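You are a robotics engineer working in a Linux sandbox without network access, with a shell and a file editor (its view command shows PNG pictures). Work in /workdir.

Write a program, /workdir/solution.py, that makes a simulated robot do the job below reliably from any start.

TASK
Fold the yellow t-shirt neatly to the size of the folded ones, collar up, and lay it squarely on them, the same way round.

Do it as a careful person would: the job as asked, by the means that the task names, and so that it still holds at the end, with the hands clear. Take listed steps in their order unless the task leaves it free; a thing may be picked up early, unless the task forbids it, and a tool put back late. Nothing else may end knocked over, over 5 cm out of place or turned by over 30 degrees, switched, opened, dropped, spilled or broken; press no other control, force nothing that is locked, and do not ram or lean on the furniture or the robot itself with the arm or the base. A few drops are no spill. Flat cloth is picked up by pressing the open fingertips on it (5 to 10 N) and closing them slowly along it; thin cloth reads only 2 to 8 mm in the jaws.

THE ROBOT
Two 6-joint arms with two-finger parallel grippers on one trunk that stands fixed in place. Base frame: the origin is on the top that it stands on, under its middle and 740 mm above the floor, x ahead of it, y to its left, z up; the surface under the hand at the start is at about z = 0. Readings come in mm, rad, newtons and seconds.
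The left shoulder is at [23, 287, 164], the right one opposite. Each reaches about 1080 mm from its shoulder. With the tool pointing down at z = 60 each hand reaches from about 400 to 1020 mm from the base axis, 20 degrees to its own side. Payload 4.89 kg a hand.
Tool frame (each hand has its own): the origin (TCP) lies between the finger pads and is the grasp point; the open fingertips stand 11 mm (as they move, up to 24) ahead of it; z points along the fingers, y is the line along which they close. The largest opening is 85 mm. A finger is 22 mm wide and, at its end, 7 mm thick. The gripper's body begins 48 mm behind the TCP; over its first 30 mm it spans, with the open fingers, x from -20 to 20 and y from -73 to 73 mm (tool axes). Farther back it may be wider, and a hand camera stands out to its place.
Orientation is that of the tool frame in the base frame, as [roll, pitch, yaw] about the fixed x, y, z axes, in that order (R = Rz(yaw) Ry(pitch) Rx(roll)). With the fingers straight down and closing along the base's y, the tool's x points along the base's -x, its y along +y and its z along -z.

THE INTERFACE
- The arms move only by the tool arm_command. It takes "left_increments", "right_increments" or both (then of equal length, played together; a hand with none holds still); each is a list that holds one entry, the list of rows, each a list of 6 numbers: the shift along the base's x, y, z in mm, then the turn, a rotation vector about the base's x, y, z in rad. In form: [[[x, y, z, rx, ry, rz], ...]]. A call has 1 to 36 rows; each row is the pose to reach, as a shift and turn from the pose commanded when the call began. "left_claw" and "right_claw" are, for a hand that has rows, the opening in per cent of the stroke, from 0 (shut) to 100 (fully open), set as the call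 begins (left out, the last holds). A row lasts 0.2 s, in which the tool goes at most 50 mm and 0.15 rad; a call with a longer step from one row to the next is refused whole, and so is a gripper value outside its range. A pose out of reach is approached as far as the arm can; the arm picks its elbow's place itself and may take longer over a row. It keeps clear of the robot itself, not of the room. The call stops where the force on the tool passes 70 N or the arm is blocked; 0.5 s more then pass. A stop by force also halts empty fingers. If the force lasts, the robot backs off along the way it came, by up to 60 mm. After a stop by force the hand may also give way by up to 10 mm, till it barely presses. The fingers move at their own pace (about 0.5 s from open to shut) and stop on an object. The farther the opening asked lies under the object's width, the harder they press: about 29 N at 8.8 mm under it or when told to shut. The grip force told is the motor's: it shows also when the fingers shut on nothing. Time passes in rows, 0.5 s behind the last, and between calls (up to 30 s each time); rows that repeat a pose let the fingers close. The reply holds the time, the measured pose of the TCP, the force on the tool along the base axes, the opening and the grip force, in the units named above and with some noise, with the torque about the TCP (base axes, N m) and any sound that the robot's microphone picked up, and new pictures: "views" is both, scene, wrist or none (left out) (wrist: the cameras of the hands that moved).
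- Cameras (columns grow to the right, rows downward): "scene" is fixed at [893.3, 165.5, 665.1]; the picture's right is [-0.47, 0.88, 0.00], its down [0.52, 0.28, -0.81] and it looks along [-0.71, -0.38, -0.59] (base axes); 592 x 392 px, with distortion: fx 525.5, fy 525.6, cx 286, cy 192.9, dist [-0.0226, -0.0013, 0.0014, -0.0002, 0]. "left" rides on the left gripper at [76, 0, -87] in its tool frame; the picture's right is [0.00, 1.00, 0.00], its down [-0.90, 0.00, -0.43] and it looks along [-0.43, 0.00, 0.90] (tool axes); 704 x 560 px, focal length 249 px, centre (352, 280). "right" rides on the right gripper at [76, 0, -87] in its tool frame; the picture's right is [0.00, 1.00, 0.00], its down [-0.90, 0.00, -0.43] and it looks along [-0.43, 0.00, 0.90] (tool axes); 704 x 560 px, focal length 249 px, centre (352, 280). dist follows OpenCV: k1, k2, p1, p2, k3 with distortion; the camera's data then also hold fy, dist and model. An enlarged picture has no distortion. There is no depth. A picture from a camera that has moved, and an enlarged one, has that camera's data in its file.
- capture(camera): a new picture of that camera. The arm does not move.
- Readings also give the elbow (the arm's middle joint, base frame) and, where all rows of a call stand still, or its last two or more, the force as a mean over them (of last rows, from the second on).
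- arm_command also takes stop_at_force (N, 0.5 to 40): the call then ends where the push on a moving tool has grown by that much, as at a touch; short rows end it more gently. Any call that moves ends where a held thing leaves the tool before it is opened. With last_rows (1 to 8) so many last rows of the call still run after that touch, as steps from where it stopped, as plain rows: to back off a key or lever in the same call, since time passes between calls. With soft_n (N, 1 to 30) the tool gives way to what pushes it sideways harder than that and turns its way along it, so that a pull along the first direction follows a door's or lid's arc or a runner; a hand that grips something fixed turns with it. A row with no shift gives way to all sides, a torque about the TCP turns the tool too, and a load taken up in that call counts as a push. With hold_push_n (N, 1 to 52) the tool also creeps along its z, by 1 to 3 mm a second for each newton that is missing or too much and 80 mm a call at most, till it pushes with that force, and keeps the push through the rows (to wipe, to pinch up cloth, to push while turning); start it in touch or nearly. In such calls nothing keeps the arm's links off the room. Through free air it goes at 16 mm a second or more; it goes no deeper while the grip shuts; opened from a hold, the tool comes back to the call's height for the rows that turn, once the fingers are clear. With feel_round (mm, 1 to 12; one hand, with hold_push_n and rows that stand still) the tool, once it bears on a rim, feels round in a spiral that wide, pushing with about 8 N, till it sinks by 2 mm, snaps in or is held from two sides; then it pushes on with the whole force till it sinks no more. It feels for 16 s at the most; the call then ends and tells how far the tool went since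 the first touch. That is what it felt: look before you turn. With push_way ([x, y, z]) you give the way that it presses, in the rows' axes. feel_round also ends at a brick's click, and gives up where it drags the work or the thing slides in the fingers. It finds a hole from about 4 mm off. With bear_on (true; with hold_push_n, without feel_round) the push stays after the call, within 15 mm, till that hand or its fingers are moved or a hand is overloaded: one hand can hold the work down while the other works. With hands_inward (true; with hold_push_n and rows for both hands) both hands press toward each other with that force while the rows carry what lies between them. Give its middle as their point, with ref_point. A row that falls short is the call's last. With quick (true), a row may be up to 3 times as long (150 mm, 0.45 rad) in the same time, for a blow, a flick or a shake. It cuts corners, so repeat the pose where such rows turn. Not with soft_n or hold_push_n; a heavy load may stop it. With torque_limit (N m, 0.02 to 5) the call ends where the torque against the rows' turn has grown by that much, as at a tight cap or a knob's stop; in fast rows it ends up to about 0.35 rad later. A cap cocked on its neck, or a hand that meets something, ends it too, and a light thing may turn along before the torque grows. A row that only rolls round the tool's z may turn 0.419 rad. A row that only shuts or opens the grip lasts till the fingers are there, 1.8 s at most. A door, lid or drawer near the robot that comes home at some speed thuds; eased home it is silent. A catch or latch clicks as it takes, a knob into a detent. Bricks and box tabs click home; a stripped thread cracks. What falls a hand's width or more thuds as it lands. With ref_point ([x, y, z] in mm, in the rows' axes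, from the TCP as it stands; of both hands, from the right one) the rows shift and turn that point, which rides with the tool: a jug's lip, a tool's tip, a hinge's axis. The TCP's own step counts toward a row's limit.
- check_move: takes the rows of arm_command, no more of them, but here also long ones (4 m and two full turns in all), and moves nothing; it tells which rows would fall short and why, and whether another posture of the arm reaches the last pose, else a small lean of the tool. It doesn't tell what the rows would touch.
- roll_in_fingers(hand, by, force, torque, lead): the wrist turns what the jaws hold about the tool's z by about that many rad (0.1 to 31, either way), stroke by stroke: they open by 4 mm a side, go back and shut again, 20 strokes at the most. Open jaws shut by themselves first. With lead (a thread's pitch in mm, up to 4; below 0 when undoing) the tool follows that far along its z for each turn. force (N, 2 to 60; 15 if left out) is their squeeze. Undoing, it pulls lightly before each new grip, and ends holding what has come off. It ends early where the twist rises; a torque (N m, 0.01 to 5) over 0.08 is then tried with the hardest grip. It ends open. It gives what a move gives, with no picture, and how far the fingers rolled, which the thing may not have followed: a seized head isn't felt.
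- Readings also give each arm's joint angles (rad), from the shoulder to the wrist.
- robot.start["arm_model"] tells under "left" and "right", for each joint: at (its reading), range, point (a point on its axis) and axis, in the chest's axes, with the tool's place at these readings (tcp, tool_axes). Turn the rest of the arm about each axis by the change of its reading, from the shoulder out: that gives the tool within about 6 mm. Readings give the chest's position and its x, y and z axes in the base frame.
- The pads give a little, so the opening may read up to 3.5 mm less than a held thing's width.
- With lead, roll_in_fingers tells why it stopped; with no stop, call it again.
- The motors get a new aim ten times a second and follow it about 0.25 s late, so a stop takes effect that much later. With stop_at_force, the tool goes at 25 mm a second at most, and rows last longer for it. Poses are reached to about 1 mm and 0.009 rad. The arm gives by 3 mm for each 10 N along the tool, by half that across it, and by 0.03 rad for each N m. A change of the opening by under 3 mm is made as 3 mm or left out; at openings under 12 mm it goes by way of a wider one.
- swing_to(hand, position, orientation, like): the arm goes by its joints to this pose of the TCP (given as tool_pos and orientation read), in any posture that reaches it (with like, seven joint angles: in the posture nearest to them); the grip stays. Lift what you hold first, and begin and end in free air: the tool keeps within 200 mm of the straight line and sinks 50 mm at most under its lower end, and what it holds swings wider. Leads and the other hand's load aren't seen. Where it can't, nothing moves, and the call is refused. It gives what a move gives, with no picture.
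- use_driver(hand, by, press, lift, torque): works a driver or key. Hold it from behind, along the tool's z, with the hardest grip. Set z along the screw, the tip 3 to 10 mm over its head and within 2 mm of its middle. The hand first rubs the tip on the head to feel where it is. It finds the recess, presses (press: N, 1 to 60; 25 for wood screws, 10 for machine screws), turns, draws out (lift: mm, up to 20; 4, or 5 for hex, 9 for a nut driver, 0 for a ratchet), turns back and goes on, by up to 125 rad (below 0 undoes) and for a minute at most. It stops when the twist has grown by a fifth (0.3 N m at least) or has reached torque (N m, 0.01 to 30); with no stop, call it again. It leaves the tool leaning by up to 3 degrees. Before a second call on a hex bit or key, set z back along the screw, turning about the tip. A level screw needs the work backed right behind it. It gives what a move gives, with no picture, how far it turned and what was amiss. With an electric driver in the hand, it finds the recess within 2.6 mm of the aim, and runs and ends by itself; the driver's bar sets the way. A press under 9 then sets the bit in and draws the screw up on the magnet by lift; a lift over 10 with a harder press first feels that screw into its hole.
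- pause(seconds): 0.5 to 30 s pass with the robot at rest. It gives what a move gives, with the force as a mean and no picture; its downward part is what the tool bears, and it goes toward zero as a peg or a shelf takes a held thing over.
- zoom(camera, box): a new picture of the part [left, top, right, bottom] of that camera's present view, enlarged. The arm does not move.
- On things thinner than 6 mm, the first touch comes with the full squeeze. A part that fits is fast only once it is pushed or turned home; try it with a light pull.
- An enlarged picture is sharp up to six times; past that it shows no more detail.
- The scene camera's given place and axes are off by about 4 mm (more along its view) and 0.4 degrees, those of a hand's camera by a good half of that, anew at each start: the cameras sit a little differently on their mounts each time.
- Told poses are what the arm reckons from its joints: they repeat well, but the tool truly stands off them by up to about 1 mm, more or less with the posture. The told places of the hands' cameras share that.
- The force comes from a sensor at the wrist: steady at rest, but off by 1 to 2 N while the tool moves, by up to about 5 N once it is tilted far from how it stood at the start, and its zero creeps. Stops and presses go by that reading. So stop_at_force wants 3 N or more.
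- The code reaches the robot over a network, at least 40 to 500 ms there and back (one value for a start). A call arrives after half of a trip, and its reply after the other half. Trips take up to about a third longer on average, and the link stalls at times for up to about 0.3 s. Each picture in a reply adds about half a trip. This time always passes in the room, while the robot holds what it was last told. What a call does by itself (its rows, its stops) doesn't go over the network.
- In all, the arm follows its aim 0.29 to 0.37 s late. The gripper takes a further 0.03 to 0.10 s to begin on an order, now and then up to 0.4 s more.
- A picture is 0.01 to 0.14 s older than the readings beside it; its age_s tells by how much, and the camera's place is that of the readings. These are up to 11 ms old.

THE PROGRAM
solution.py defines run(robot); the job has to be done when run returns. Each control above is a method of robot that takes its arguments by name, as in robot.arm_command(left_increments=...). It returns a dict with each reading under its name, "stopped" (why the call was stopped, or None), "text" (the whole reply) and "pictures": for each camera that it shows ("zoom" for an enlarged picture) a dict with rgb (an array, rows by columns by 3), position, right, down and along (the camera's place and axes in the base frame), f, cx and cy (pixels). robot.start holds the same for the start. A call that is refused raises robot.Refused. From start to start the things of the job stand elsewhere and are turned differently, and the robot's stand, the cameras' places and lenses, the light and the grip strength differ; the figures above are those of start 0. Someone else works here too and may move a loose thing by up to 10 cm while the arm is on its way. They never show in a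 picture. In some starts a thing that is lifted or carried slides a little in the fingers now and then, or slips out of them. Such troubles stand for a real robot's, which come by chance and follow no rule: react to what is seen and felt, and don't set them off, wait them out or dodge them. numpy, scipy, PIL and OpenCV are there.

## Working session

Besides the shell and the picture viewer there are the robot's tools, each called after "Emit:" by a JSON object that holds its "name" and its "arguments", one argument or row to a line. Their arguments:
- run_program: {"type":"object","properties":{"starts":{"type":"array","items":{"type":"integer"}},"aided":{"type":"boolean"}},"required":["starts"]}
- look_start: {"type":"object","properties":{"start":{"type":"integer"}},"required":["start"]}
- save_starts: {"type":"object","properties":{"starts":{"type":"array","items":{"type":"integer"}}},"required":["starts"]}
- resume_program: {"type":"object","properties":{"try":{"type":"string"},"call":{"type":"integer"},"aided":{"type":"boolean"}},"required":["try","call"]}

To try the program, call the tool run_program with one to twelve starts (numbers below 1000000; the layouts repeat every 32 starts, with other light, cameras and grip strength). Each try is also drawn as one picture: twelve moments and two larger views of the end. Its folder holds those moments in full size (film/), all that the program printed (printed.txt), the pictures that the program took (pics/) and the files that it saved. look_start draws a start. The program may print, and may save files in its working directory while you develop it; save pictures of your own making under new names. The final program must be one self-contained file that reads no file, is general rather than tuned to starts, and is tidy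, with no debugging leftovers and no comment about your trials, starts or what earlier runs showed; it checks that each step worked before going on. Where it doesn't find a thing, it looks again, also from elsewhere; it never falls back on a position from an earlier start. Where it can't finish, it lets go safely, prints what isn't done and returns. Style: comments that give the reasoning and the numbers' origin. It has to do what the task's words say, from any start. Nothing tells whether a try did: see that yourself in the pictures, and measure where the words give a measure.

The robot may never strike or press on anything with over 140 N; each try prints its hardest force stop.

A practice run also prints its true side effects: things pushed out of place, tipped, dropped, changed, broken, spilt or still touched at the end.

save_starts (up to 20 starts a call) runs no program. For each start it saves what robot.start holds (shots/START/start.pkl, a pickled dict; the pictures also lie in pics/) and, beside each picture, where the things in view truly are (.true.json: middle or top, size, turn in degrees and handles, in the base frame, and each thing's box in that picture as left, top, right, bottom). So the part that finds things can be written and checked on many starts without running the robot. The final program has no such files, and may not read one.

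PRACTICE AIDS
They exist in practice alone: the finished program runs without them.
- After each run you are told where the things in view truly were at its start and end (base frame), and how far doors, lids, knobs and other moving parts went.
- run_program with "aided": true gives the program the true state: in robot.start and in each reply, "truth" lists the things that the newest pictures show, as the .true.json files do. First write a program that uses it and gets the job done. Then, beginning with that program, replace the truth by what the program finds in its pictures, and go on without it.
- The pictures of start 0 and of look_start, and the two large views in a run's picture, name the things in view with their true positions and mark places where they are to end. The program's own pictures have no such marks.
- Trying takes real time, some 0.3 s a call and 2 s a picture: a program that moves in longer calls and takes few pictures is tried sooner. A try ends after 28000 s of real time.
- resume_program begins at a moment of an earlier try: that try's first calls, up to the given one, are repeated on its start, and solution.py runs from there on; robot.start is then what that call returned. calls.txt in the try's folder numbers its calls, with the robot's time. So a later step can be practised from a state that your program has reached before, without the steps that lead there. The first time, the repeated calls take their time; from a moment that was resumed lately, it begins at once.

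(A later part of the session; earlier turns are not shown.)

```bash
cd /workdir; tail -25 tmp/f6/log.txt | cut -c1-220; echo ----; grep '^@' tmp/f12/log.txt | cut -c1-200; cat dev/fake.py
```

```text
Traceback (most recent call last):
  File "solution.py", line 1432, in run
    try: _run(Spy(robot))
         ~~~~^^^^^^^^^^^^
  File "solution.py", line 1384, in run
    job.find_shirt()
    ~~~~~~~~~~~~~~^^
  File "solution.py", line 981, in find_shirt
    shape = self.eyes.look(self.spot, yellow, height)
  File "solution.py", line 864, in look
    rgb, seen = top_view(self._picture("left" if centre[1] > 0 else "right", centre), height)
                         ~~~~~~~~~~~~~^^^^^^^^^^^^^^^^^^^^^^^^^^^^^^^^^^^^^^^^^^^^^^
  File "solution.py", line 845, in _picture
    self.hands.travel({hand: self.over(xy), other: parked(other)})
    ~~~~~~~~~~~~~~~~~^^^^^^^^^^^^^^^^^^^^^^^^^^^^^^^^^^^^^^^^^^^^^
  File "solution.py", line 489, in travel
    stopped = self.move(best.part(0), opening=40)
  File "solution.py", line 1418, in _move
    try: return _mv(self,ways,*a,**k)
                ~~~^^^^^^^^^^^^^^^^^^
  File "solution.py", line 444, in move
    raise Trouble("the arms have no room for a move")
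Trouble: the arms have no room for a move

----
@ room table=[[-220, -520], [734, 900]] pile=[229, -243] angle=170.0 size=[184, 221] cpu=2
@ goals n=112 best=[[0, 0, 409, 100], [0, 0, 409, 125], [0, 0, 409, 150]] cpu=6
@ spread score=218.1 area=34376.0 misfit=237.5 print=0.0 at=[-142, -164] angle=230.4 cpu=7
@ tips tips=[[142, -26], [226, -44], [302, -28], [160, 194], [90, 82]] high=[39, 40, 40, 40, 11] pair=(2, 4) cpu=7
@ ends cost=0.0 twists=[0, 0] cpu=7
@ lay cost=0.3 fold=None angle=15.0 at=[267, 63] cpu=11
@ spread score=694.9 area=118052.0 misfit=0.7 print=0.0 at=[535, 4] angle=147.7 cpu=12
@ lay cost=0.0 fold=None angle=285.0 at=[358, 256] cpu=99
@ spread score=727.1 area=138892.0 misfit=0.8 print=0.0 at=[359, 256] angle=284.5 cpu=99
@ lay cost=0.4 fold=None angle=0.0 at=[238, 25] cpu=263
@ spread score=702.0 area=138988.0 misfit=0.8 print=0.0 at=[239, 24] angle=0.1 cpu=264
@ lay cost=0.4 fold=None angle=0.0 at=[238, 25] cpu=268
@ spread score=702.0 area=138988.0 misfit=0.8 print=0.0 at=[239, 24] angle=0.1 cpu=268
@ lay cost=0.4 fold=None angle=0.0 at=[238, 25] cpu=272
@ trouble why=the shirt does not come to lie flat cpu=272
# kinematic stand-in with a cartoon cloth: checks reach, call forms and program flow
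import sys,os,time; sys.path.insert(0,'/workdir/dev')
import numpy as np,cv2
from scipy.spatial.transform import Rotation as R
import layouts as LY
from util import project,load
EXTRA={12:(np.array([229,-243.]),np.radians(-10)),4:(np.array([283,356.]),np.radians(162))}
def rot(a): return np.array([[np.cos(a),-np.sin(a)],[np.sin(a),np.cos(a)]])
HEAP=np.load('/workdir/tmp/heap.npy')
OP1=np.array([[-215,-12],[215,-12],[225,60],[150,130],[95,215],[140,235],[125,335],[20,310],[-60,268],[-75,272],[-85,252],[-105,228],[-128,212],[-150,208],[-152,192],[-205,120],[-228,30]],float)
class Fake:
    class Refused(Exception): pass
    def __init__(s,k,g):
        s.k=k; s.g=g; s.start=LY.start(k); s.r=dict(s.start); s.r['pictures']={}; s.room=LY.room(k); s.mingap=99
        t=LY.things(k)['yellow t-shirt']; C=np.array(t['corners'])[:,:2]; oc=np.array(t['own_corners'])[:,:2]
        i,j=max(((i,j) for i in range(4) for j in range(4)),key=lambda ij:np.linalg.norm(C[ij[0]]-C[ij[1]]))
        A,B=sorted([C[i],C[j]],key=lambda p:np.linalg.norm(oc[2:]-p,axis=1).min()); s.A=A; s.B=B; s.ab=None
        g['relief']=lambda pics,mask: 40.-30*(np.linalg.norm(g['GRID'][mask]-B,axis=1)<70)
        s.poly=g['Frame'](A,g['heading'](B-A)).place(HEAP); s.state='heap'; s.z=4; s.print=None
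        pc,pa=LY.pile(k) or EXTRA[k%32]; s.T=g['Frame'](pc-109*g['direction'](pa+np.pi),pa+np.pi); s.held=None
    def tip(s,h):
        return np.array(s.r[h+'_tool_pos'])+24*R.from_euler('xyz',s.r[h+'_orientation']).as_matrix()[:,2]
    def arm_command(s,**a):
        r=dict(s.r); g=s.g; F=g['Frame']; hs=[h for h in('left','right') if h+'_increments' in a]
        assert len({len(a[h+'_increments'][0]) for h in hs})==1
        for h in hs:
            rows=np.array(a[h+'_increments'][0]); assert 1<=len(rows)<=36
            assert np.linalg.norm(np.diff(np.r_[[[0]*6],rows][:,:3],axis=0),axis=1).max()<=50
            Q=R.from_rotvec(np.r_[[[0]*3],rows[:,3:]]); assert (Q[1:]*Q[:-1].inv()).magnitude().max()<=.15
            j=list(r[h+'_joint angles']); m=1 if h=='right' else -1; yaw=m*(j[0]-j[-1])
            for A in (Q*R.from_euler('xyz',r[h+'_orientation'])).as_matrix():
                pv=np.cross([0,0,-1],A[:,2]); y=R.from_rotvec(-g['unit'](pv)*np.arctan2(np.linalg.norm(pv),-A[2,2])).apply(A[:,1]); yaw+=g['wrap'](g['heading'](y)-np.pi/2-yaw)
            j[-1]=j[0]-m*yaw; r[h+'_joint angles']=j
            r[h+'_tool_pos']=(r[h+'_tool_pos']+rows[-1,:3]).tolist(); r[h+'_orientation']=(Q[-1]*R.from_euler('xyz',r[h+'_orientation'])).as_euler('xyz').tolist()
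            if h+'_claw' in a: r[h+'_opening']=max(a[h+'_claw']*.85,2.3)
        r['time_s']=round(r['time_s']+.2*len(rows)+.8,1); r['stopped']=None; s.r=r
        c=a.get(hs[0]+'_claw')
        if c==0: s.held={h:s.tip(h)[:2] for h in hs}
        elif c and s.held: s.drop({h:s.tip(h)[:2] for h in s.held}); s.held=None
        return r
    def drop(s,now):
        g=s.g; F=g['Frame']; a=np.array(list(s.held.values())); b=np.array(list(now.values())); P=g['PATTERN']*(1,425/405)
        if 250>s.T.local(b.mean(0))[1]>-20 and abs(s.T.local(b.mean(0))[0])<30 and s.state in('folding',):
            s.strip=s.poly; s.poly=s.T.place([[-92,10],[92,10],[92,220],[-92,220]]); s.z=56; s.state='pile'; return
        if s.state=='pile':
            if s.T.local(b.mean(0))[1]>-20 and abs(s.T.local(b.mean(0))[0])<30: return
            s.poly=s.strip; s.z=8; s.state='folding'; return
        if s.state=='heap':
            s.ab=max(np.linalg.norm(a-P_,axis=1).min() for P_ in (s.A,s.B))<45
            i=np.linalg.norm(a-s.A,axis=1).argmin(); d=g['heading'](b[1-i]-b[i])
            s.poly=b.mean(0)+OP1[:,:1]*g['direction'](d)+OP1[:,1:]*g['direction'](d-np.pi/2); s.state='op1'
            s.F=F(b.mean(0)-127*g['direction'](d)+244*g['direction'](d-np.pi/2),d+np.radians(42))
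            Q=s.F.place(P); n=g['direction'](d-np.pi/2); t=(Q-b.mean(0))@n; s.poly=Q-np.minimum(t+12,0)[:,None]*n
            Q=s.F.place(g['spaced'](P,4)[0]); t=(Q-b.mean(0))@n; s.poly=Q-np.minimum(t+12,0)[:,None]*n
        elif s.state=='op1' or abs(s.F.local(a.mean(0))[0])<30 and s.state=='flat':
            i=s.F.local(a)[:,0].argmax(); ang=g['heading'](b[i]-b[1-i])-np.pi/2
            s.F=F(b.mean(0)-54*g['direction'](ang),ang); s.poly=s.F.place(np.clip(g['spaced'](P,4)[0],(-220,-9),(220,999))); s.state='flat'
        else:
            L=s.F.local(s.poly); p,q=s.F.local(a.mean(0)),s.F.local(b.mean(0)); m=(p+q)/2; s.state='folding'
            if abs(p[0]-q[0])>abs(p[1]-q[1]): L[:,0]=np.minimum(L[:,0],m[0]-7) if p[0]>q[0] else np.maximum(L[:,0],m[0]+7)
            elif p[1]>q[1]: L[:,1]=np.minimum(L[:,1],m[1]-8)
            else: L[:,1]=np.maximum(L[:,1],m[1]+8)
            s.poly=s.F.place(L)
    def pic(s,h,box=None):
        ax=R.from_euler('xyz',s.r[h+'_orientation']).as_matrix()
        c=dict(position=s.r[h+'_tool_pos']+ax@[76,0,-87],right=ax@[0,1,0],down=ax@[-.9024,0,-.4309],along=ax@[-.4309,0,.9024],f=249.,cx=352.,cy=280.); W,H=704,560
        if box:
            z=704/(box[2]-box[0]); c.update(f=249*z,cx=(352-box[0])*z,cy=(280-box[1])*z); H=int((box[3]-box[1])*z)
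        im=np.full((H,W,3),(90,85,80),np.uint8)
        def fill(P,z,col):
            P=np.concatenate([np.linspace(a,b,30) for a,b in zip(P,np.roll(P,-1,0))]) if len(P)==4 else P
            uv=project(c,np.c_[P,np.full(len(P),z)]); uv=uv[np.isfinite(uv).all(1)]
            cv2.fillPoly(im,[np.round(np.clip(uv,-2e4,2e4)*16).astype(np.int32)],col,cv2.LINE_AA,4)
        t=np.clip(s.room['table'],(-150,-1200),(2000,1200))
        for e,col in((8,(40,30,20)),(0,(170,168,155))): fill(np.array([[t[0,0],t[0,1]-e],[t[1,0]+e,t[0,1]-e],[t[1,0]+e,t[1,1]+e],[t[0,0],t[1,1]+e]]),0,col)
        fill(s.T.place([[-89,22],[-51,0],[-30,12],[30,12],[51,0],[89,22],[89,216],[-89,216]]),32,(10,100,110)); fill(s.poly,s.z,(180,150,25))
        c['rgb']=im; return c
    def pause(s,seconds): return s.r
    def zoom(s,camera,box): return dict(pictures={'zoom':s.pic(camera,box)})
    def capture(s,camera): return dict(pictures={camera:s.pic(camera)})
if __name__=='__main__':
    src=open('/workdir/solution.py').read(); tune={}
    args=[a for a in sys.argv[1:] if '=' not in a]
    for a in sys.argv[1:]:
        if '=' in a: tune.update(eval('dict('+a+')'))
    for k in args:
        d=f'/workdir/tmp/f{k}'; os.makedirs(d,exist_ok=True); os.chdir(d)
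        if os.path.exists('log.txt'): os.remove('log.txt')
        g={}; exec(compile(src,'solution.py','exec'),g); g.get('TUNE',{}).update(tune); t=time.time(); f=Fake(int(k),g); import io,contextlib
        with contextlib.redirect_stdout(io.StringIO()): g['run'](f)
        L=open('log.txt').read().splitlines() if os.path.exists('log.txt') else []
        print(k,'AB' if f.ab else '--',f'{time.time()-t:.0f}s sim {f.r["time_s"]:.0f}',[l.split('angle=')[1].split('.')[0] for l in L if l.startswith('@ spread')][1:],'cost',' '.join(l.split('cost=')[1].split()[0] if 'cost=' in l else 'X' for l in L if l.startswith(('@ lay','@ plan','@ noplan'))),[l[:60] for l in L[-9:] if l.startswith(('@ result','@ trouble'))] or L[-1:],flush=True)
```

```bash
cd /workdir; grep '^@' tmp/f20/log.txt | cut -c1-200; kill 11766; echo; grep '^@' tmp/f6/log.txt | cut -c1-260 | tail -8; tail -60 tmp/f6/log.txt | grep '#' | tail -8| cut -c1-200; cat dev/reach.py; cat dev/layouts.py | head -50
```

```text
@ room table=[[-220, -900], [460, 724]] pile=[244, 601] angle=3.9 size=[184, 221] cpu=2
@ goals n=12 best=[[42, 90, 208, -66], [42, 270, 208, 66], [56, 75, 236, -116]] cpu=3
@ spread score=222.4 area=34404.0 misfit=237.3 print=0.0 at=[447, 464] angle=69.6 cpu=4
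@ tips tips=[[280, 26], [308, 156], [224, 240], [138, 230], [74, 190]] high=[39, 11, 39, 40, 40] pair=(1, 4) cpu=4
@ ends cost=0.2 twists=[0, 0] cpu=4
@ lay cost=0.8 fold=None angle=90.0 at=[249, -263] cpu=7
@ spread score=688.7 area=117836.0 misfit=0.7 print=0.0 at=[376, -19] angle=222.7 cpu=7

@ side side=-1 spots=[] cpu=93
@ strip length=421.7 widths=[[-77, 77], [-77, 77], [-77, 77], [-77, 77]] cpu=93
@ plan gap=22.0 cost=0.2 yaw=[[-90, -90], [90, 90]] end=[[247, 134, 24], [247, 20, 24]] lean=[[0, -24], [0, -35]] cpu=94
@ package ends=[218, 218] top=1.7 u=[[-77, 75], [-77, 77], [-77, 77]] cpu=94
@ plan gap=13.2 cost=1.5 yaw=[[-90, -121], [90, 59]] end=[[174, -131, 142], [115, -229, 142]] lean=[[-54, 31], [-43, 25]] cpu=95
@ noroom -16 {'left': ([174, -131, 142], -121, [-54, 31]), 'right': ([115, -229, 142], 59, [-43, 25])} -> {'left': [([404, 261, 307], -20, [0, 0]), ([450, 340, 330], 0, [0, 0])], 'right': [([286, -244, 449], 10, [0, 24]), ([320, -247, 500], 0, [0, 24])]}
@ trouble why=the arms have no room for a move cpu=98
@ noroom -16 {'left': ([174, -131, 142], -121, [-54, 31]), 'right': ([115, -229, 142], 59, [-43, 25])} -> {'left': [([404, 261, 307], -20, [0, 0]), ([450, 340, 330], 0, [0, 0])], 'right': [([286, -244, 449], 10, [0, 24]), ([320, -247, 500], 0, [0, 24])]}
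  #67 arm_ 7r {'stop_at_force': 5} real 0/96 t 129.4 | l [412, 134, 29] F[0, 0, 0] o50.0 | r [412, 20, 29] F[0, 0, 0] o50.0 
  #68 arm_ 3r {'hold_push_n': 8} real 0/96 t 130.8 | l [412, 134, 29] F[0, 0, 0] o50.0 | r [412, 20, 29] F[0, 0, 0] o50.0 
  #69 arm_ 1r {'hold_push_n': 7, 'claw': 0} real 0/96 t 131.8 | l [412, 134, 29] F[0, 0, 0] o2.3 | r [412, 20, 29] F[0, 0, 0] o2.3 
  #70 arm_ 24r {'views': 'scene'} real 0/96 t 137.4 | l [381, -238, 266] F[0, 0, 0] o2.3 | r [328, -341, 266] F[0, 0, 0] o2.3 
  #71 arm_ 14r {} real 0/96 t 141.0 | l [221, -135, 75] F[0, 0, 0] o2.3 | r [151, -232, 79] F[0, 0, 0] o2.3 
  #72 arm_ 1r {'claw': 31} real 0/96 t 142.0 | l [221, -135, 75] F[0, 0, 0] o26.0 | r [151, -232, 79] F[0, 0, 0] o26.0 
  #73 arm_ 6r {} real 0/96 t 144.0 | l [185, -113, 153] F[0, 0, 0] o26.0 | r [125, -213, 157] F[0, 0, 0] o26.0 
  #74 arm_ 1r {'claw': 47} real 0/99 t 145.0 | l [185, -113, 153] F[0, 0, 0] o40.0 | r [125, -213, 157] F[0, 0, 0] o40.0 
import sys,os,time; sys.path.insert(0,'/workdir/dev')
import numpy as np, fake
fake.EXTRA[4]=(np.array([283,356.]),np.radians(162))
src=open('/workdir/solution.py').read(); os.chdir('/workdir/tmp')
def ev(o,t=()):
    p=j.planner.best_plan(o,t); return f'{p.cost:.1f}/{p.gap:.0f}' if p else 'X'
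for k in sys.argv[1:]:
    g={}; exec(compile(src,'solution.py','exec'),g); globals().update({n:g[n] for n in 'Frame Station Pose at lean_to PILE_TOP HANDS wrap'.split()})
    j=g['Job'](fake.Fake(int(k),g)); j.find_pile(); pile=j.room.pile; back=Frame(pile.frame.origin,pile.frame.angle+np.pi); row=[]
    for span,touch in ((130,8),(110,8),(130,30)):
        hang=pile.length-20; wish=lean_to(pile.frame.down,35)
        st=[Station(back,-touch,PILE_TOP+hang+40,span),Station(back,-touch,PILE_TOP+hang,span),Station(back,-touch-hang/2,PILE_TOP+hang/2+20,span,wish/2),Station(back,16-pile.length,PILE_TOP+22,span,wish)]
        opts=[]
        for side in (1,-1):
            ps=[s.poses(side,{h:np.pi/2 for h in HANDS}) for s in st]; w={h:[p[h] for p in ps] for h in HANDS}
            if not g['crossed'](w): opts.append(w)
        row.append(ev(opts))
    print(k,np.round(pile.centre),round(np.degrees(pile.frame.angle)),row,flush=True)
import json,pickle,numpy as np
EDGE={k:560 for k in range(32)}; EDGE.update({k:510 for k in (1,3,4,5,8,11,16,17,23,24,25,28,31)}); EDGE.update({14:460,20:460})
SIDE={}
for w,ks in ((525,(0,7,8,9,13,15,19,21,24,26,28,29)),(575,(1,4,11,17,25,31)),(625,(2,10,14,18,22,27)),(675,(3,)),(725,(20,30)),(775,(5,16)),(876,(23,))):
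    for k in ks: SIDE[k]=w
def things(k):
    th={}
    for c in ('scene','left','right'):
        for t in json.load(open(f'/workdir/shots/{k}/pics/000_{c}.true.json'))['things']: th[t['name']]=t
    return th
def start(k): return pickle.load(open(f'/workdir/shots/{k}/start.pkl','rb'))
def room(k):
    k%=32
    if k in (6,12): return dict(walls=np.array([[-2000,-520],[730,2000.]]),table=np.array([[-65,-520],[730,2000.]]))
    return dict(walls=np.array([[EDGE[k]-795,-2000],[2000.,SIDE[k]]]),table=np.array([[EDGE[k]-795,-2000],[EDGE[k],SIDE[k]]],float))
if __name__=='__main__':
    for k in range(32):
        th=things(k); t=th.get('folded teal t-shirt'); y=th['yellow t-shirt']
        print(k,EDGE[k],SIDE.get(k),t and {a:b for a,b in t.items() if a in('centre','middle','yaw','turn','yaw_deg')},y['centre'][:2])
    print(t)
def pile(k):
    k%=32
    for j in (k,k+32,k+64,k+96):
        try: t=things(j).get('folded teal t-shirt')
        except FileNotFoundError: continue
        if t: return np.array(t['centre'][:2]),np.radians(t['yaw']+90)
```

```bash
cd /workdir; ls runs | tr '\n' ' '; echo; ls dev; ls runs/022_start1; grep -h '^variant' runs/022_*/log.txt | cut -c1-260; for r in 016 017 018 019 020 021; do grep -h '^variant' runs/${r}_*/log.txt | head -2 | cut -c1-300; done
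```

```text
002_start1 004_start0 005_start0 005_start1 005_start15 005_start8 006_start0 006_start13 006_start15 006_start17 006_start18 006_start19 006_start21 006_start25 006_start26 006_start29 006_start8 006_start9 009_start102 009_start108 009_start12 009_start134 009_start140 009_start166 009_start172 009_start38 009_start44 009_start6 009_start70 009_start76 010_start102 010_start108 010_start12 010_start134 010_start140 010_start166 010_start172 010_start38 010_start44 010_start6 010_start70 010_start76 011_start6 012_start0 012_start23 012_start6 013_start102 013_start108 013_start12 013_start134 013_start140 013_start166 013_start172 013_start38 013_start44 013_start6 013_start70 013_start76 014_start102 014_start108 014_start12 014_start134 014_start140 014_start166 014_start172 014_start38 014_start44 014_start6 014_start70 014_start76 015_start0 015_start1 015_start13 015_start15 015_start19 015_start22 015_start24 015_start25 015_start29 015_start4 015_start7 015_start9 016_start22 016_start29 017_start0 017_start1 017_start13 017_start15 017_start19 017_start21 017_start24 017_start26 017_start29 017_start7 017_start8 017_start9 018_start10 018_start14 018_start16 018_start18 018_start2 018_start20 018_start3 018_start5 019_start14 019_start2 019_start5 020_start0 020_start1 020_start12 020_start13 020_start19 020_start21 020_start24 020_start26 020_start29 020_start31 020_start6 020_start9 021_start0 021_start1 021_start13 021_start18 021_start19 021_start22 021_start24 021_start29 021_start31 021_start6 021_start7 021_start9 022_start0 022_start1 022_start13 022_start18 022_start19 022_start22 022_start24 022_start28 022_start29 022_start4 022_start7 022_start9 
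all.sh
build.py
col.py
dbg.py
dev2.py
devlib.py
e2.py
e3.py
e4.py
e5.py
e6.py
e7.py
e8.py
fake.py
fake0.py
fake5.py
feas.py
feas2.py
feas3.py
goals.py
guard.py
hang.py
kin.py
land2.py
landed.py
layouts.py
leans.py
lib0.py
m1.py
m2.py
mont.py
op1.py
ov2.py
overview.py
reach.py
res.py
scenes.py
sides.py
t_collar.py
t_fit.py
t_flat.py
t_heap.py
t_heap2.py
t_pile.py
t_probe.py
t_probe2.py
t_rim.py
t_room.py
t_stereo.py
t_stereo2.py
tune.py
util.py
why.py
calls.txt
film
film.png
log.txt
pics
printed.txt
solution.py
variant 0 {'spreads': 4, 'misfit': 7, 'side_lean': 15, 'shoulder': 195, 'end_lean': 35, 'widths': (172, 160), 'fold': 226, 'touch': 8, 'pack': (0, 15, 60, 15), 'halve': 0}
variant 1 {'spreads': 4, 'misfit': 7, 'side_lean': 15, 'shoulder': 195, 'end_lean': 35, 'widths': (172, 160), 'fold': 226, 'touch': 8, 'pack': (65, 12, 50, 12), 'halve': 0}
variant 13 {'spreads': 4, 'misfit': 7, 'side_lean': 15, 'shoulder': 195, 'end_lean': 35, 'widths': (172, 160), 'fold': 226, 'touch': 8, 'pack': (55, 10, 50, 25), 'halve': 0}
variant 18 {'spreads': 4, 'misfit': 7, 'side_lean': 15, 'shoulder': 195, 'end_lean': 35, 'widths': (172, 160), 'fold': 226, 'touch': 8, 'pack': (0, 20, 70, 35), 'halve': 70}
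variant 19 {'spreads': 4, 'misfit': 7, 'side_lean': 15, 'shoulder': 195, 'end_lean': 35, 'widths': (172, 160), 'fold': 226, 'touch': 8, 'pack': (55, 8, 50, 0), 'halve': 0}
variant 22 {'spreads': 4, 'misfit': 7, 'side_lean': 15, 'shoulder': 195, 'end_lean': 35, 'widths': (172, 150), 'fold': 226, 'touch': 8, 'pack': (55, 15, 60, 35), 'halve': 60}
variant 24 {'spreads': 4, 'misfit': 7, 'side_lean': 15, 'shoulder': 195, 'end_lean': 35, 'widths': (172, 150), 'fold': 226, 'touch': 8, 'pack': (0, 12, 56, 25), 'halve': 60}
variant 28 {'spreads': 4, 'misfit': 7, 'side_lean': 15, 'shoulder': 195, 'end_lean': 35, 'widths': (168, 140), 'fold': 226, 'touch': 8, 'pack': (0, 15, 60, 0), 'halve': 44}
variant 29 {'spreads': 4, 'misfit': 7, 'side_lean': 15, 'shoulder': 195, 'end_lean': 35, 'widths': (172, 160), 'fold': 214, 'touch': 8, 'pack': (0, 24, 36, 0), 'halve': 0}
variant 4 {'spreads': 4, 'misfit': 7, 'side_lean': 15, 'shoulder': 195, 'end_lean': 35, 'widths': (172, 160), 'fold': 226, 'touch': 8, 'pack': (0, 10, 50, 25), 'halve': 0}
variant 7 {'spreads': 4, 'misfit': 7, 'side_lean': 15, 'shoulder': 195, 'end_lean': 35, 'widths': (172, 160), 'fold': 214, 'touch': 8, 'pack': (55, 24, 36, 0), 'halve': 0}
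variant 9 {'spreads': 4, 'misfit': 7, 'side_lean': 15, 'shoulder': 195, 'end_lean': 35, 'widths': (172, 160), 'fold': 226, 'touch': 8, 'pack': (0, 8, 50, 0), 'halve': 0}
variant 0 {'spreads': 3, 'misfit': 4.6, 'side_lean': 15, 'shoulder': 165, 'grip': (75, 28, 0, 32), 'regrip': (70, 22, 90, 28), 'hem': 56, 'over': 48, 'short': 5, 'end_lean': 30, 'pause': 2, 'then': [{'again': False, 'grip': (62, 40, 0, 32)}, {'again': True}], 'again': False}
variant 1 {'spreads': 3, 'misfit': 4.6, 'side_lean': 15, 'shoulder': 180, 'grip': (75, 28, 0, 32), 'regrip': (72, 24, 0, 24), 'hem': 56, 'over': 48, 'short': 5, 'end_lean': 30, 'pause': 2, 'then': [{'again': True}, {'again': False, 'grip': (70, 36, 0, 44)}], 'again': False}
variant 0 {'spreads': 5, 'misfit': 7, 'side_lean': 15, 'shoulder': 195, 'grip': (68, 28, 0, 32), 'hem': 56, 'over': 48, 'short': 5, 'end_lean': 30, 'widths': (168, 168), 'speed': 30, 'drag': 0, 'finish': 'S', 'fold': 236, 'pack': (72, 18, 42, 10, 8)}
variant 1 {'spreads': 5, 'misfit': 7, 'side_lean': 15, 'shoulder': 195, 'grip': (75, 28, 0, 32), 'hem': 56, 'over': 48, 'short': 5, 'end_lean': 30, 'widths': (184, 184), 'speed': 30, 'drag': 70, 'finish': 'S', 'fold': 236, 'pack': (72, 18, 42, 10, 8)}
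variant 0 {'spreads': 4, 'misfit': 7, 'side_lean': 15, 'shoulder': 195, 'droop': 80, 'grip': (61, 36, 44), 'hem': 56, 'over': 50, 'short': 18, 'hem_at': 36, 'end_lean': 30, 'widths': (168, 152), 'speed': 30, 'landings': 3, 'gain': 1, 'views': 'both', 'push': 6}
variant 1 {'spreads': 4, 'misfit': 7, 'side_lean': 15, 'shoulder': 195, 'droop': 80, 'grip': (61, 36, 44), 'hem': 56, 'over': 50, 'short': 18, 'hem_at': 36, 'end_lean': 30, 'widths': (168, 152), 'speed': 30, 'landings': 3, 'gain': 1, 'views': 'both', 'push': 6}
```

```bash
cd /workdir; cat dev/mont.py dev/res.py; grep -n '"""' src_old1/p4*.py src_020/p4*.py | cut -c1-210 | tail -40
```

```text
# usage: mont.py RUN starts first:last [width] ; zooms of the shirt by number among the 'look' zooms
import sys; sys.path.insert(0,'dev')
from util import *
exec(open('src/p0_head.py').read()+open('src/p2_see.py').read())
def tile(p,half=280,z=4,res=1.5):
    c=load(p); rgb,seen=top_view(c,z); m=largest(yellow(rgb)&seen)
    if m.sum()<500: return None
    P=GRID[m]; ce=(P.min(0)+P.max(0))/2
    g=190/max(np.percentile(rgb[m][:,0],90),1)
    return np.clip(ortho(c,ce[0]-half,ce[0]+half,ce[1]-half,ce[1]+half,res=res,z=z)*g,0,255).astype(np.uint8)
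def zooms(run,k): return sorted(glob.glob(f'runs/{run}_start{k}/pics/*zoom.png'))
if __name__=='__main__':
    run=sys.argv[1]; ks=sys.argv[2].split(','); idx=[int(i) for i in sys.argv[3].split(',')]; ims=[];lab=[]
    o=dict(w=260,half=280,z=4,cols=len(idx)); o.update({a.split('=')[0]:int(a.split('=')[1]) for a in sys.argv[4:]})
    for k in ks:
        ps=zooms(run,k)
        for i in idx:
            t=tile(ps[i],o['half'],o['z'],min(1.5,2*o['half']/o['w'])) if -len(ps)<=i<len(ps) else None
            ims.append(t if t is not None else np.zeros((9,9,3),np.uint8)); lab.append(f'{k}:{i}')
    sheet(ims,o['cols'],'tmp/a.png',w=o['w'],labels=lab)
import sys,re; sys.path.insert(0,'dev')
from util import *
exec(open('src/p0_head.py').read()+open('src/p2_see.py').read())
ims=[];lab=[]
for key in sys.argv[1:]:
    run,k=key.split(':'); d=f'runs/{run}_start{k}'; l=[l for l in open(d+'/log.txt') if l.startswith('@ room')][0]
    pc=np.array(eval(l.split('pile=')[1].split(' angle')[0]),float); a=np.radians(float(l.split('angle=')[1].split()[0])); F=Frame(pc,a)
    rgb,seen=top_view(load(sorted(glob.glob(d+'/pics/*zoom.png'))[-1]),56); m=largest(yellow(rgb)&seen); sh=Shape(m,rgb)
    L=F.local(sh.outline); print(key,np.round(np.r_[L.min(0)+(92,111),L.max(0)-(92,111)]))
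    U,V=np.meshgrid(np.arange(-160,160,1.45),np.arange(-160,160,1.45)); P=F.place(np.stack([U,V],-1))
    im=np.stack([sample(rgb[...,c],P) for c in range(3)],-1); im=np.clip(im*220/np.percentile(im,97),0,255).astype(np.uint8)
    cv2.polylines(im,[((L+160)/1.45).round().astype(np.int32)],True,(255,0,255),1); ims.append(im); lab.append(key)
sheet(ims,6,'tmp/a.png',labels=lab)
src_020/p4_job.py:10:    """The lean that tips the gripper's body toward a way, so that the fingers trail."""
src_020/p4_job.py:15:    """A place to pinch, the heading along which the fingers close, and the cloth's top there."""
src_020/p4_job.py:28:    """A place for two hands that hold cloth between them: at v in a frame, either side of its axis."""
src_020/p4_job.py:34:        """The heading from the right hand to the left one, if that is on this side of the frame."""
src_020/p4_job.py:38:        """yaws: those of the hands when the line between them runs along y."""
src_020/p4_job.py:45:    """The frame midway between two grips, the first of which is on its positive side."""
src_020/p4_job.py:50:    """The ways that take two grips through stations, for each way of sharing them between the hands."""
src_020/p4_job.py:62:    """Each way of giving one or two tracks to the hands."""
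src_020/p4_job.py:68:    """The track that turns a flap over. Its arch is lower than a half circle, so that the flap
src_020/p4_job.py:69:    stays slack and does not lift the cloth under it."""
src_020/p4_job.py:79:    """Stations that lay a hanging cloth out with its held edge at v. Going down at 45 degrees pays
src_020/p4_job.py:80:    it out as fast as it lands; the drag at the end pulls out what wrinkles are left."""
src_020/p4_job.py:96:        """Its widest outline is halfway up the top shirt."""
src_020/p4_job.py:108:        """A move that has to run to its end, with the cloth still in every hand that had it."""
src_020/p4_job.py:115:        """Press the open fingertips on the cloth and shut them. Returns whether all hands hold it."""
src_020/p4_job.py:128:        """Open, and brush the ridge that the pinch made over in the direction of sweep."""
src_020/p4_job.py:138:        """Draw the hands apart until the cloth is taut, at most to span. Returns their distance."""
src_020/p4_job.py:147:        """After a mishap: trail whatever is still held down onto free table and let it go."""
src_020/p4_job.py:166:        """How hard the folds would be for the arms, with the shirt lying face down in this frame."""
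src_020/p4_job.py:179:        """Places for the folds, turned no more from the pile than two hands can turn the shirt."""
src_020/p4_job.py:193:        """Lift the shirt by two grips, stretch it and lay it out in the cheapest frame within reach.
src_020/p4_job.py:194:        choices: (cost, frame) pairs. Returns False if none is within reach."""
src_020/p4_job.py:232:        """Tips that lie far apart and low are mostly corners of the shirt rather than folds, and
src_020/p4_job.py:233:        hanging from them it falls open. It is laid out along the table, away from the pile."""
src_020/p4_job.py:266:        """Hanging from its shoulders the shirt straightens out. It goes to a place for folding, or
src_020/p4_job.py:267:        else is turned toward one as far as the arms can. Returns False if they cannot do either."""
src_020/p4_job.py:283:        """Work on the shirt until it lies flat and face down. Returns its silhouette and frame."""
src_020/p4_job.py:301:        """The pinch gathers cloth and the bend uses some, which brings the fold 7 mm farther in."""
src_020/p4_job.py:307:        """Fold each side over onto the back, by its sleeve and its hem corner, until nothing of
src_020/p4_job.py:308:        it sticks out. Returns the silhouette and frame of the strip."""
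src_020/p4_job.py:346:        """Stations that lower the hanging strip onto the pile: hem first, out toward the folded
src_020/p4_job.py:347:        edge with the front down, and back again, which turns the collar up."""
src_020/p4_job.py:439:    """The frame turned so that it runs from the neck to the middle of the hem."""
src_020/p4_job.py:445:    """Flat, the shirt covers 133 000 mm2, with both sleeves out and both hem corners in place."""grep: src_old1/p4*.py: No such file or directory
```

```bash
cd /workdir; grep -n -i "pack\|def " runs/020_start0/solution.py | sed -n '/def fold_sides/,$p' | cut -c1-200 | head -30; python3 dev/res.py 022:1 022:28 022:13 022:19 022:22 022:7 022:0 022:9 022:24 021:22 2>&1 | tail -12
```

```text
1137:    def fold_sides(self, shape, frame):
1172:    def shoulder_grips(self, frame):
1176:    def zigzag(self, length):
1196:    def finish_options(self, frame):
1201:    def lower_onto_pile(self, plan, first):
1208:    def finish(self, shape, frame):
1213:            return self.finish_package(shape, frame, length)
1224:    def finish_package(self, shape, frame, length):
1241:        note("package", v=np.array([shape.ends(frame, u=u) for u in (-70, 0, 70)]), u=shape.ends(frame, v=fold - sign * 110))
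1242:        u, inset, opening, tilt, push = TUNE["pack"]
1254:            raise Trouble("the package cannot be taken")
1260:    def neat(self):
1269:def on_axis(shape, frame):
1275:def lies_flat(shape, frame):
1284:def run(robot):
1303:def log(*a):
1305:def note(tag,**k):
1310:    def __init__(s,robot):
1312:    def __getattr__(s,name):
1314:        def call(**a):
1324:def _best_plan(self,options,together=()):
1332:def _move(self,ways,*a,**k):
1339:def run(robot):
1350:TUNE=dict(spreads=5,misfit=7,side_lean=15,shoulder=195,grip=(75,28,0,32),hem=56,over=48,short=5,end_lean=30,widths=(184,184),speed=30,drag=0,finish='S',fold=236,pack=(72,18,42,10,8))
1354:6:dict(finish='X'),9:dict(finish='X',pack=(72,22,52,10,12),fold=233),2:dict(finish='Y',fold=222,pack=(72,14,44,12,10)),27:dict(finish='Y',fold=215,pack=(72,20,50,10,10))}
1356:VARS[12]=dict(finish='X',pack=(72,12,36,0,8),fold=231)
022:1 [-2. -0. 17. 20.]
022:28 [ 7. 23. -5. 16.]
022:13 [-6. -3. 26. 13.]
022:19 [-14.  -8.  22.   5.]
022:22 [-464. -125. -287.   83.]
022:7 [-20. -14.  45.   6.]
022:0 [11.  2. 10.  2.]
022:9 [-1.  6.  4.  3.]
022:24 [-507. -198. -335.   -2.]
021:22 [-1. -7.  6. -6.]
```

View /workdir/tmp/a.png

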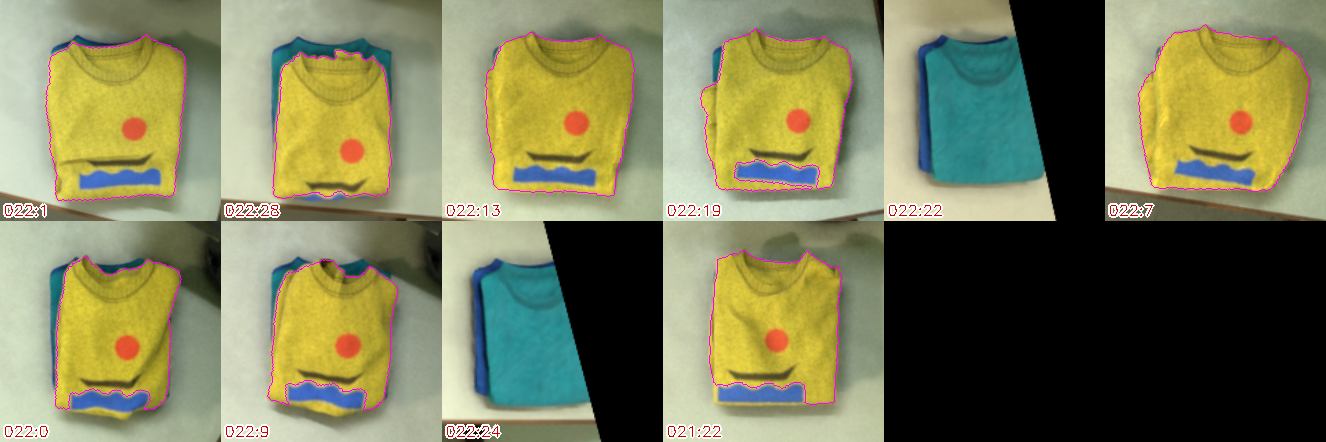

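```bash
cd /workdir; sed -n 1224,1258p runs/020_start0/solution.py | cut -c1-220; python3 dev/mont.py 022 1,13,19,7 -3,-2,-1 w=240 half=230 z=15 cols=6
```

```text
    def finish_package(self, shape, frame, length):
        pile, X = self.room.pile, TUNE["finish"] == "X"
        fold = TUNE["fold"]
        if X:
            us = shape.ends(frame, v=length - 25)[::-1] + (-18, 18)
            spots = [(u, shape.ends(frame, u=u)[1] - 11) for u in us]
            tracks = [folding(Grip(frame.place((u, v)), frame.angle, 25), frame.place((np.sign(u) * 74, 2 * fold - v)), 24, 35) for u, v in spots]
        else:
            tracks = [folding(Grip(frame.place((u, 28)), frame.angle, 25), frame.place((u, 2 * fold - 28)), 24, 35) for u in (75, -75)]
        plan = self.hands.best_plan(sharing(tracks))
        if not plan or not self.pinch(plan, 32, thick=True):
            raise Trouble("the strip cannot be taken")
        self.follow(plan.part(3), step=32)
        sign = 1 if X else -1
        self.let_go(HANDS, sweep=-sign * frame.down)
        self.spot = frame.place((0, fold - sign * 110))
        shape = self.find_shirt(15)
        note("package", v=np.array([shape.ends(frame, u=u) for u in (-70, 0, 70)]), u=shape.ends(frame, v=fold - sign * 110))
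        u, inset, opening, tilt, push = TUNE["pack"]
        edge = np.mean([shape.ends(frame, u=s * u)[0 if X else 1] for s in (1, -1)])
        far = shape.ends(frame, u=0)[1 if X else 0]
        grips = [Grip(frame.place((s * u, edge + sign * inset)), frame.angle, 40, 0, lean_to(-sign * frame.down, tilt)) for s in (1, -1)]
        hang, start = abs(far - edge) - inset - 8, frame_of(grips)
        back, v, L = Frame(pile.frame.origin, pile.frame.angle + np.pi), 16 + inset, pile.length
        wish = lean_to(back.down, TUNE["end_lean"])
        stations = [Station(start, sign * 40, 130, 2 * u), Station(start, sign * 90, hang + 85, 2 * u),
                    Station(back, -L, PILE_TOP + hang + 45, 2 * u), Station(back, 10 - L, PILE_TOP + hang, 2 * u),
                    Station(back, -v - 35, PILE_TOP + 45, 2 * u, wish), Station(back, -v - TUNE["short"], PILE_TOP + 24, 2 * u, wish)]
        plan = self.hands.best_plan(carrying(grips, stations), together=[5])
        if not plan or not self.pinch(plan, opening, thick=True, push=push):
            raise Trouble("the package cannot be taken")
        self.follow(plan.part(3, 5), step=40, views="both")
        self.follow(plan.part(6), step=30)
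        self.let_go(HANDS, 34, sweep=-pile.frame.down)
        self.spot = pile.centre
```

View /workdir/tmp/a.png

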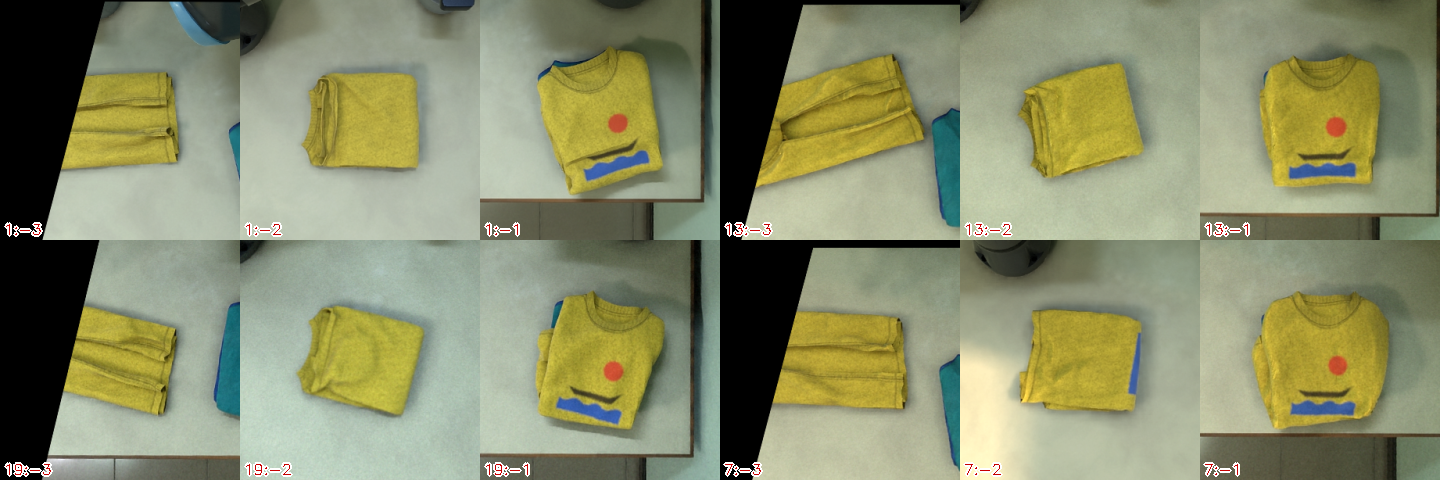

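```bash
cd /workdir; for k in 6 9 12; do echo == $k; grep '^@' runs/020_start$k/log.txt | tail -4 | cut -c1-200;  grep '#' runs/020_start$k/log.txt | tail -9 | cut -c1-190; done; python3 dev/mont.py 020 6,9,12 -2,-1 w=240 half=230 z=15 cols=6
```

```text
== 6
@ lay cost=0.3 angle=0.0 at=[202, 100] cpu=16
@ spread score=301.6 area=118692.0 misfit=4.2 print=0.0 at=[271, 73] angle=354.4 cpu=17
@ lay cost=0.1 angle=0.0 at=[202, 100] cpu=17
@ trouble why=the shirt does not come to lie flat cpu=18
  #52 arm_ 3r {} real 21/1529 t 139.6 | l [303, 306, 28] F[0, 0, 1] o29.7 | r [297, -89, 28] F[0, 0, 4] o30.0 
  #53 arm_ 1r {'hold_push_n': 7, 'claw': 0} real 93/1622 t 145.3 | l [303, 306, 28] F[1, -1, 7] o3.6 | r [298, -89, 29] F[0, 1, 6] o4.0 
  #54 arm_ 14r {} real 38/1660 t 148.9 | l [662, 301, 370] F[0, 0, -1] o3.6 | r [663, -98, 369] F[0, 0, 0] o3.6 
  #55 arm_ 1r {'stop_at_force': 3} real 9/1669 t 149.8 | l [662, 307, 370] F[0, -3, -1] o3.6 | r [663, -103, 369] F[0, 2, 0] o3.6 
  #56 arm_ 16r {} real 32/1702 t 153.8 | l [301, 296, 33] F[1, 0, 1] o3.6 | r [301, -101, 35] F[0, 1, 1] o3.3 
  #57 arm_ 1r {'claw': 31} real 7/1708 t 154.9 | l [301, 297, 33] F[1, 1, 0] o26.4 | r [301, -101, 34] F[0, 0, 0] o26.4 
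  #58 arm_ 1r {'claw': 47} real 8/1716 t 156.2 | l [301, 297, 33] F[1, 1, 0] o40.3 | r [301, -101, 34] F[0, 0, 0] o40.3 
  #59 arm_ 16r {'claw': 47} real 8/1724 t 160.3 | l [523, 99, 524] F[0, 0, 0] o40.3 | r [452, -338, 354] F[-1, 0, 0] o40.3 
  #60 zoom 0r {'camera': 'left'} real 2/1726 t None 
== 9
@ plan gap=15.1 cost=0.5 yaw=[[-164, -164], [16, 16]] end=[[359, -49, 24], [212, -72, 24]] lean=[[-28, 16], [-40, 0]] cpu=19
@ package v=[[22, 226], [23, 229], [20, 229]] u=[-94, 98] cpu=19
@ plan gap=14.2 cost=1.1 yaw=[[16, -65], [16, -65]] end=[[184, 312, 66], [245, 182, 66]] lean=[[16, 28], [28, -16]] cpu=20
@ result off=[1, -17, 81, -32] fill=68.9 print=792.0 cpu=23
  #62 arm_ 3r {'hold_push_n': 13} real 32/1618 t 173.6 | l [214, -67, 25] F[-1, 2, 9] o53.2 | r [356, -24, 27] F[1, 5, 12] o52.8 
  #63 arm_ 1r {'hold_push_n': 12, 'claw': 0} real 60/1678 t 176.5 | l [215, -68, 31] F[1, -3, 14] o8.8 | r [357, -25, 30] F[-1, -1, 14] o8.4 
  #64 arm_ 26r {'views': 'both'} real 74/1752 t 183.4 | l [357, 384, 278] F[1, -1, 0] o7.2 | r [416, 244, 277] F[-3, 0, -2] o6.8 
  #65 arm_ 13r {} real 79/1831 t 188.0 | l [196, 306, 87] F[2, 0, 1] o7.6 | r [239, 171, 87] F[0, 0, 1] o6.8 
  #66 arm_ 1r {'claw': 40} real 18/1850 t 189.2 | l [196, 305, 86] F[1, 0, 0] o34.4 | r [239, 171, 87] F[0, -1, 0] o34.0 
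  #67 arm_ 3r {} real 19/1868 t 190.6 | l [171, 292, 90] F[1, 0, 0] o34.4 | r [211, 158, 92] F[0, -1, 0] o34.0 
  #68 arm_ 36r {'claw': 47} real 43/1914 t 200.9 | l [398, 318, 280] F[0, 1, 0] o40.4 | r [450, -340, 354] F[0, 0, 0] o40.0 
  #69 arm_ 14r {'claw': 47} real 5/1918 t 204.5 | l [343, 276, 523] F[0, 0, 0] o40.4 | r [450, -340, 354] F[0, 0, 0] o40.0 
  #70 zoom 0r {'camera': 'left'} real 1/1920 t None 
== 12
@ side side=1 spots=[] cpu=19
@ side side=-1 spots=[[231, 109], [139, 407]] cpu=19
@ plan gap=38.4 cost=0.0 yaw=[[-1, -1], [-1, -1]] end=[[328, 158, 22], [625, 61, 22]] lean=[[-15, 0], [-15, 0]] cpu=19
@ trouble why=a move went wrong: stopped in row 8 (left hand): the held thing left the tool; the commanded pose is now the measured one cpu=20
  #41 arm_ 14r {'claw': 31} real 6/1106 t 119.2 | l [325, -106, 42] F[0, -1, 0] o25.5 | r [625, -18, 42] F[0, 0, 0] o26.0 
  #42 arm_ 3r {} real 14/1120 t 120.6 | l [324, -106, 27] F[0, -1, 1] o25.5 | r [625, -18, 27] F[0, 0, 1] o26.0 
  #43 arm_ 1r {'hold_push_n': 7, 'claw': 0} real 39/1160 t 122.4 | l [324, -106, 27] F[-1, 1, 7] o1.1 | r [625, -18, 26] F[-1, 0, 8] o2.8 
  #44 arm_ 14r {} real 45/1205 t 124.5 | l [326, 30, 133] F[-1, 0, 0] o0.0 | r [625, 24, 63] F[0, 0, 0] o2.8 stopped in row 8 (left hand): the held thing left the tool; the commanded pose is
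  #45 arm_ 10r {'claw': 47} real 41/1246 t 127.3 | l [450, 340, 354] F[-1, -1, 0] o40.0 
  #46 arm_ 8r {} real 43/1288 t 129.7 | r [401, 49, 85] F[1, 0, 0] o2.8 
  #47 arm_ 1r {'claw': 47} real 19/1308 t 131.1 | l [450, 340, 354] F[-1, -1, 0] o40.0 | r [401, 49, 84] F[0, 0, 0] o40.0 
  #48 arm_ 14r {'claw': 47} real 17/1325 t 134.9 | l [467, 49, 524] F[0, 0, 0] o40.0 | r [453, -338, 354] F[0, 0, 0] o40.0 
  #49 zoom 0r {'camera': 'left'} real 2/1327 t None 
```

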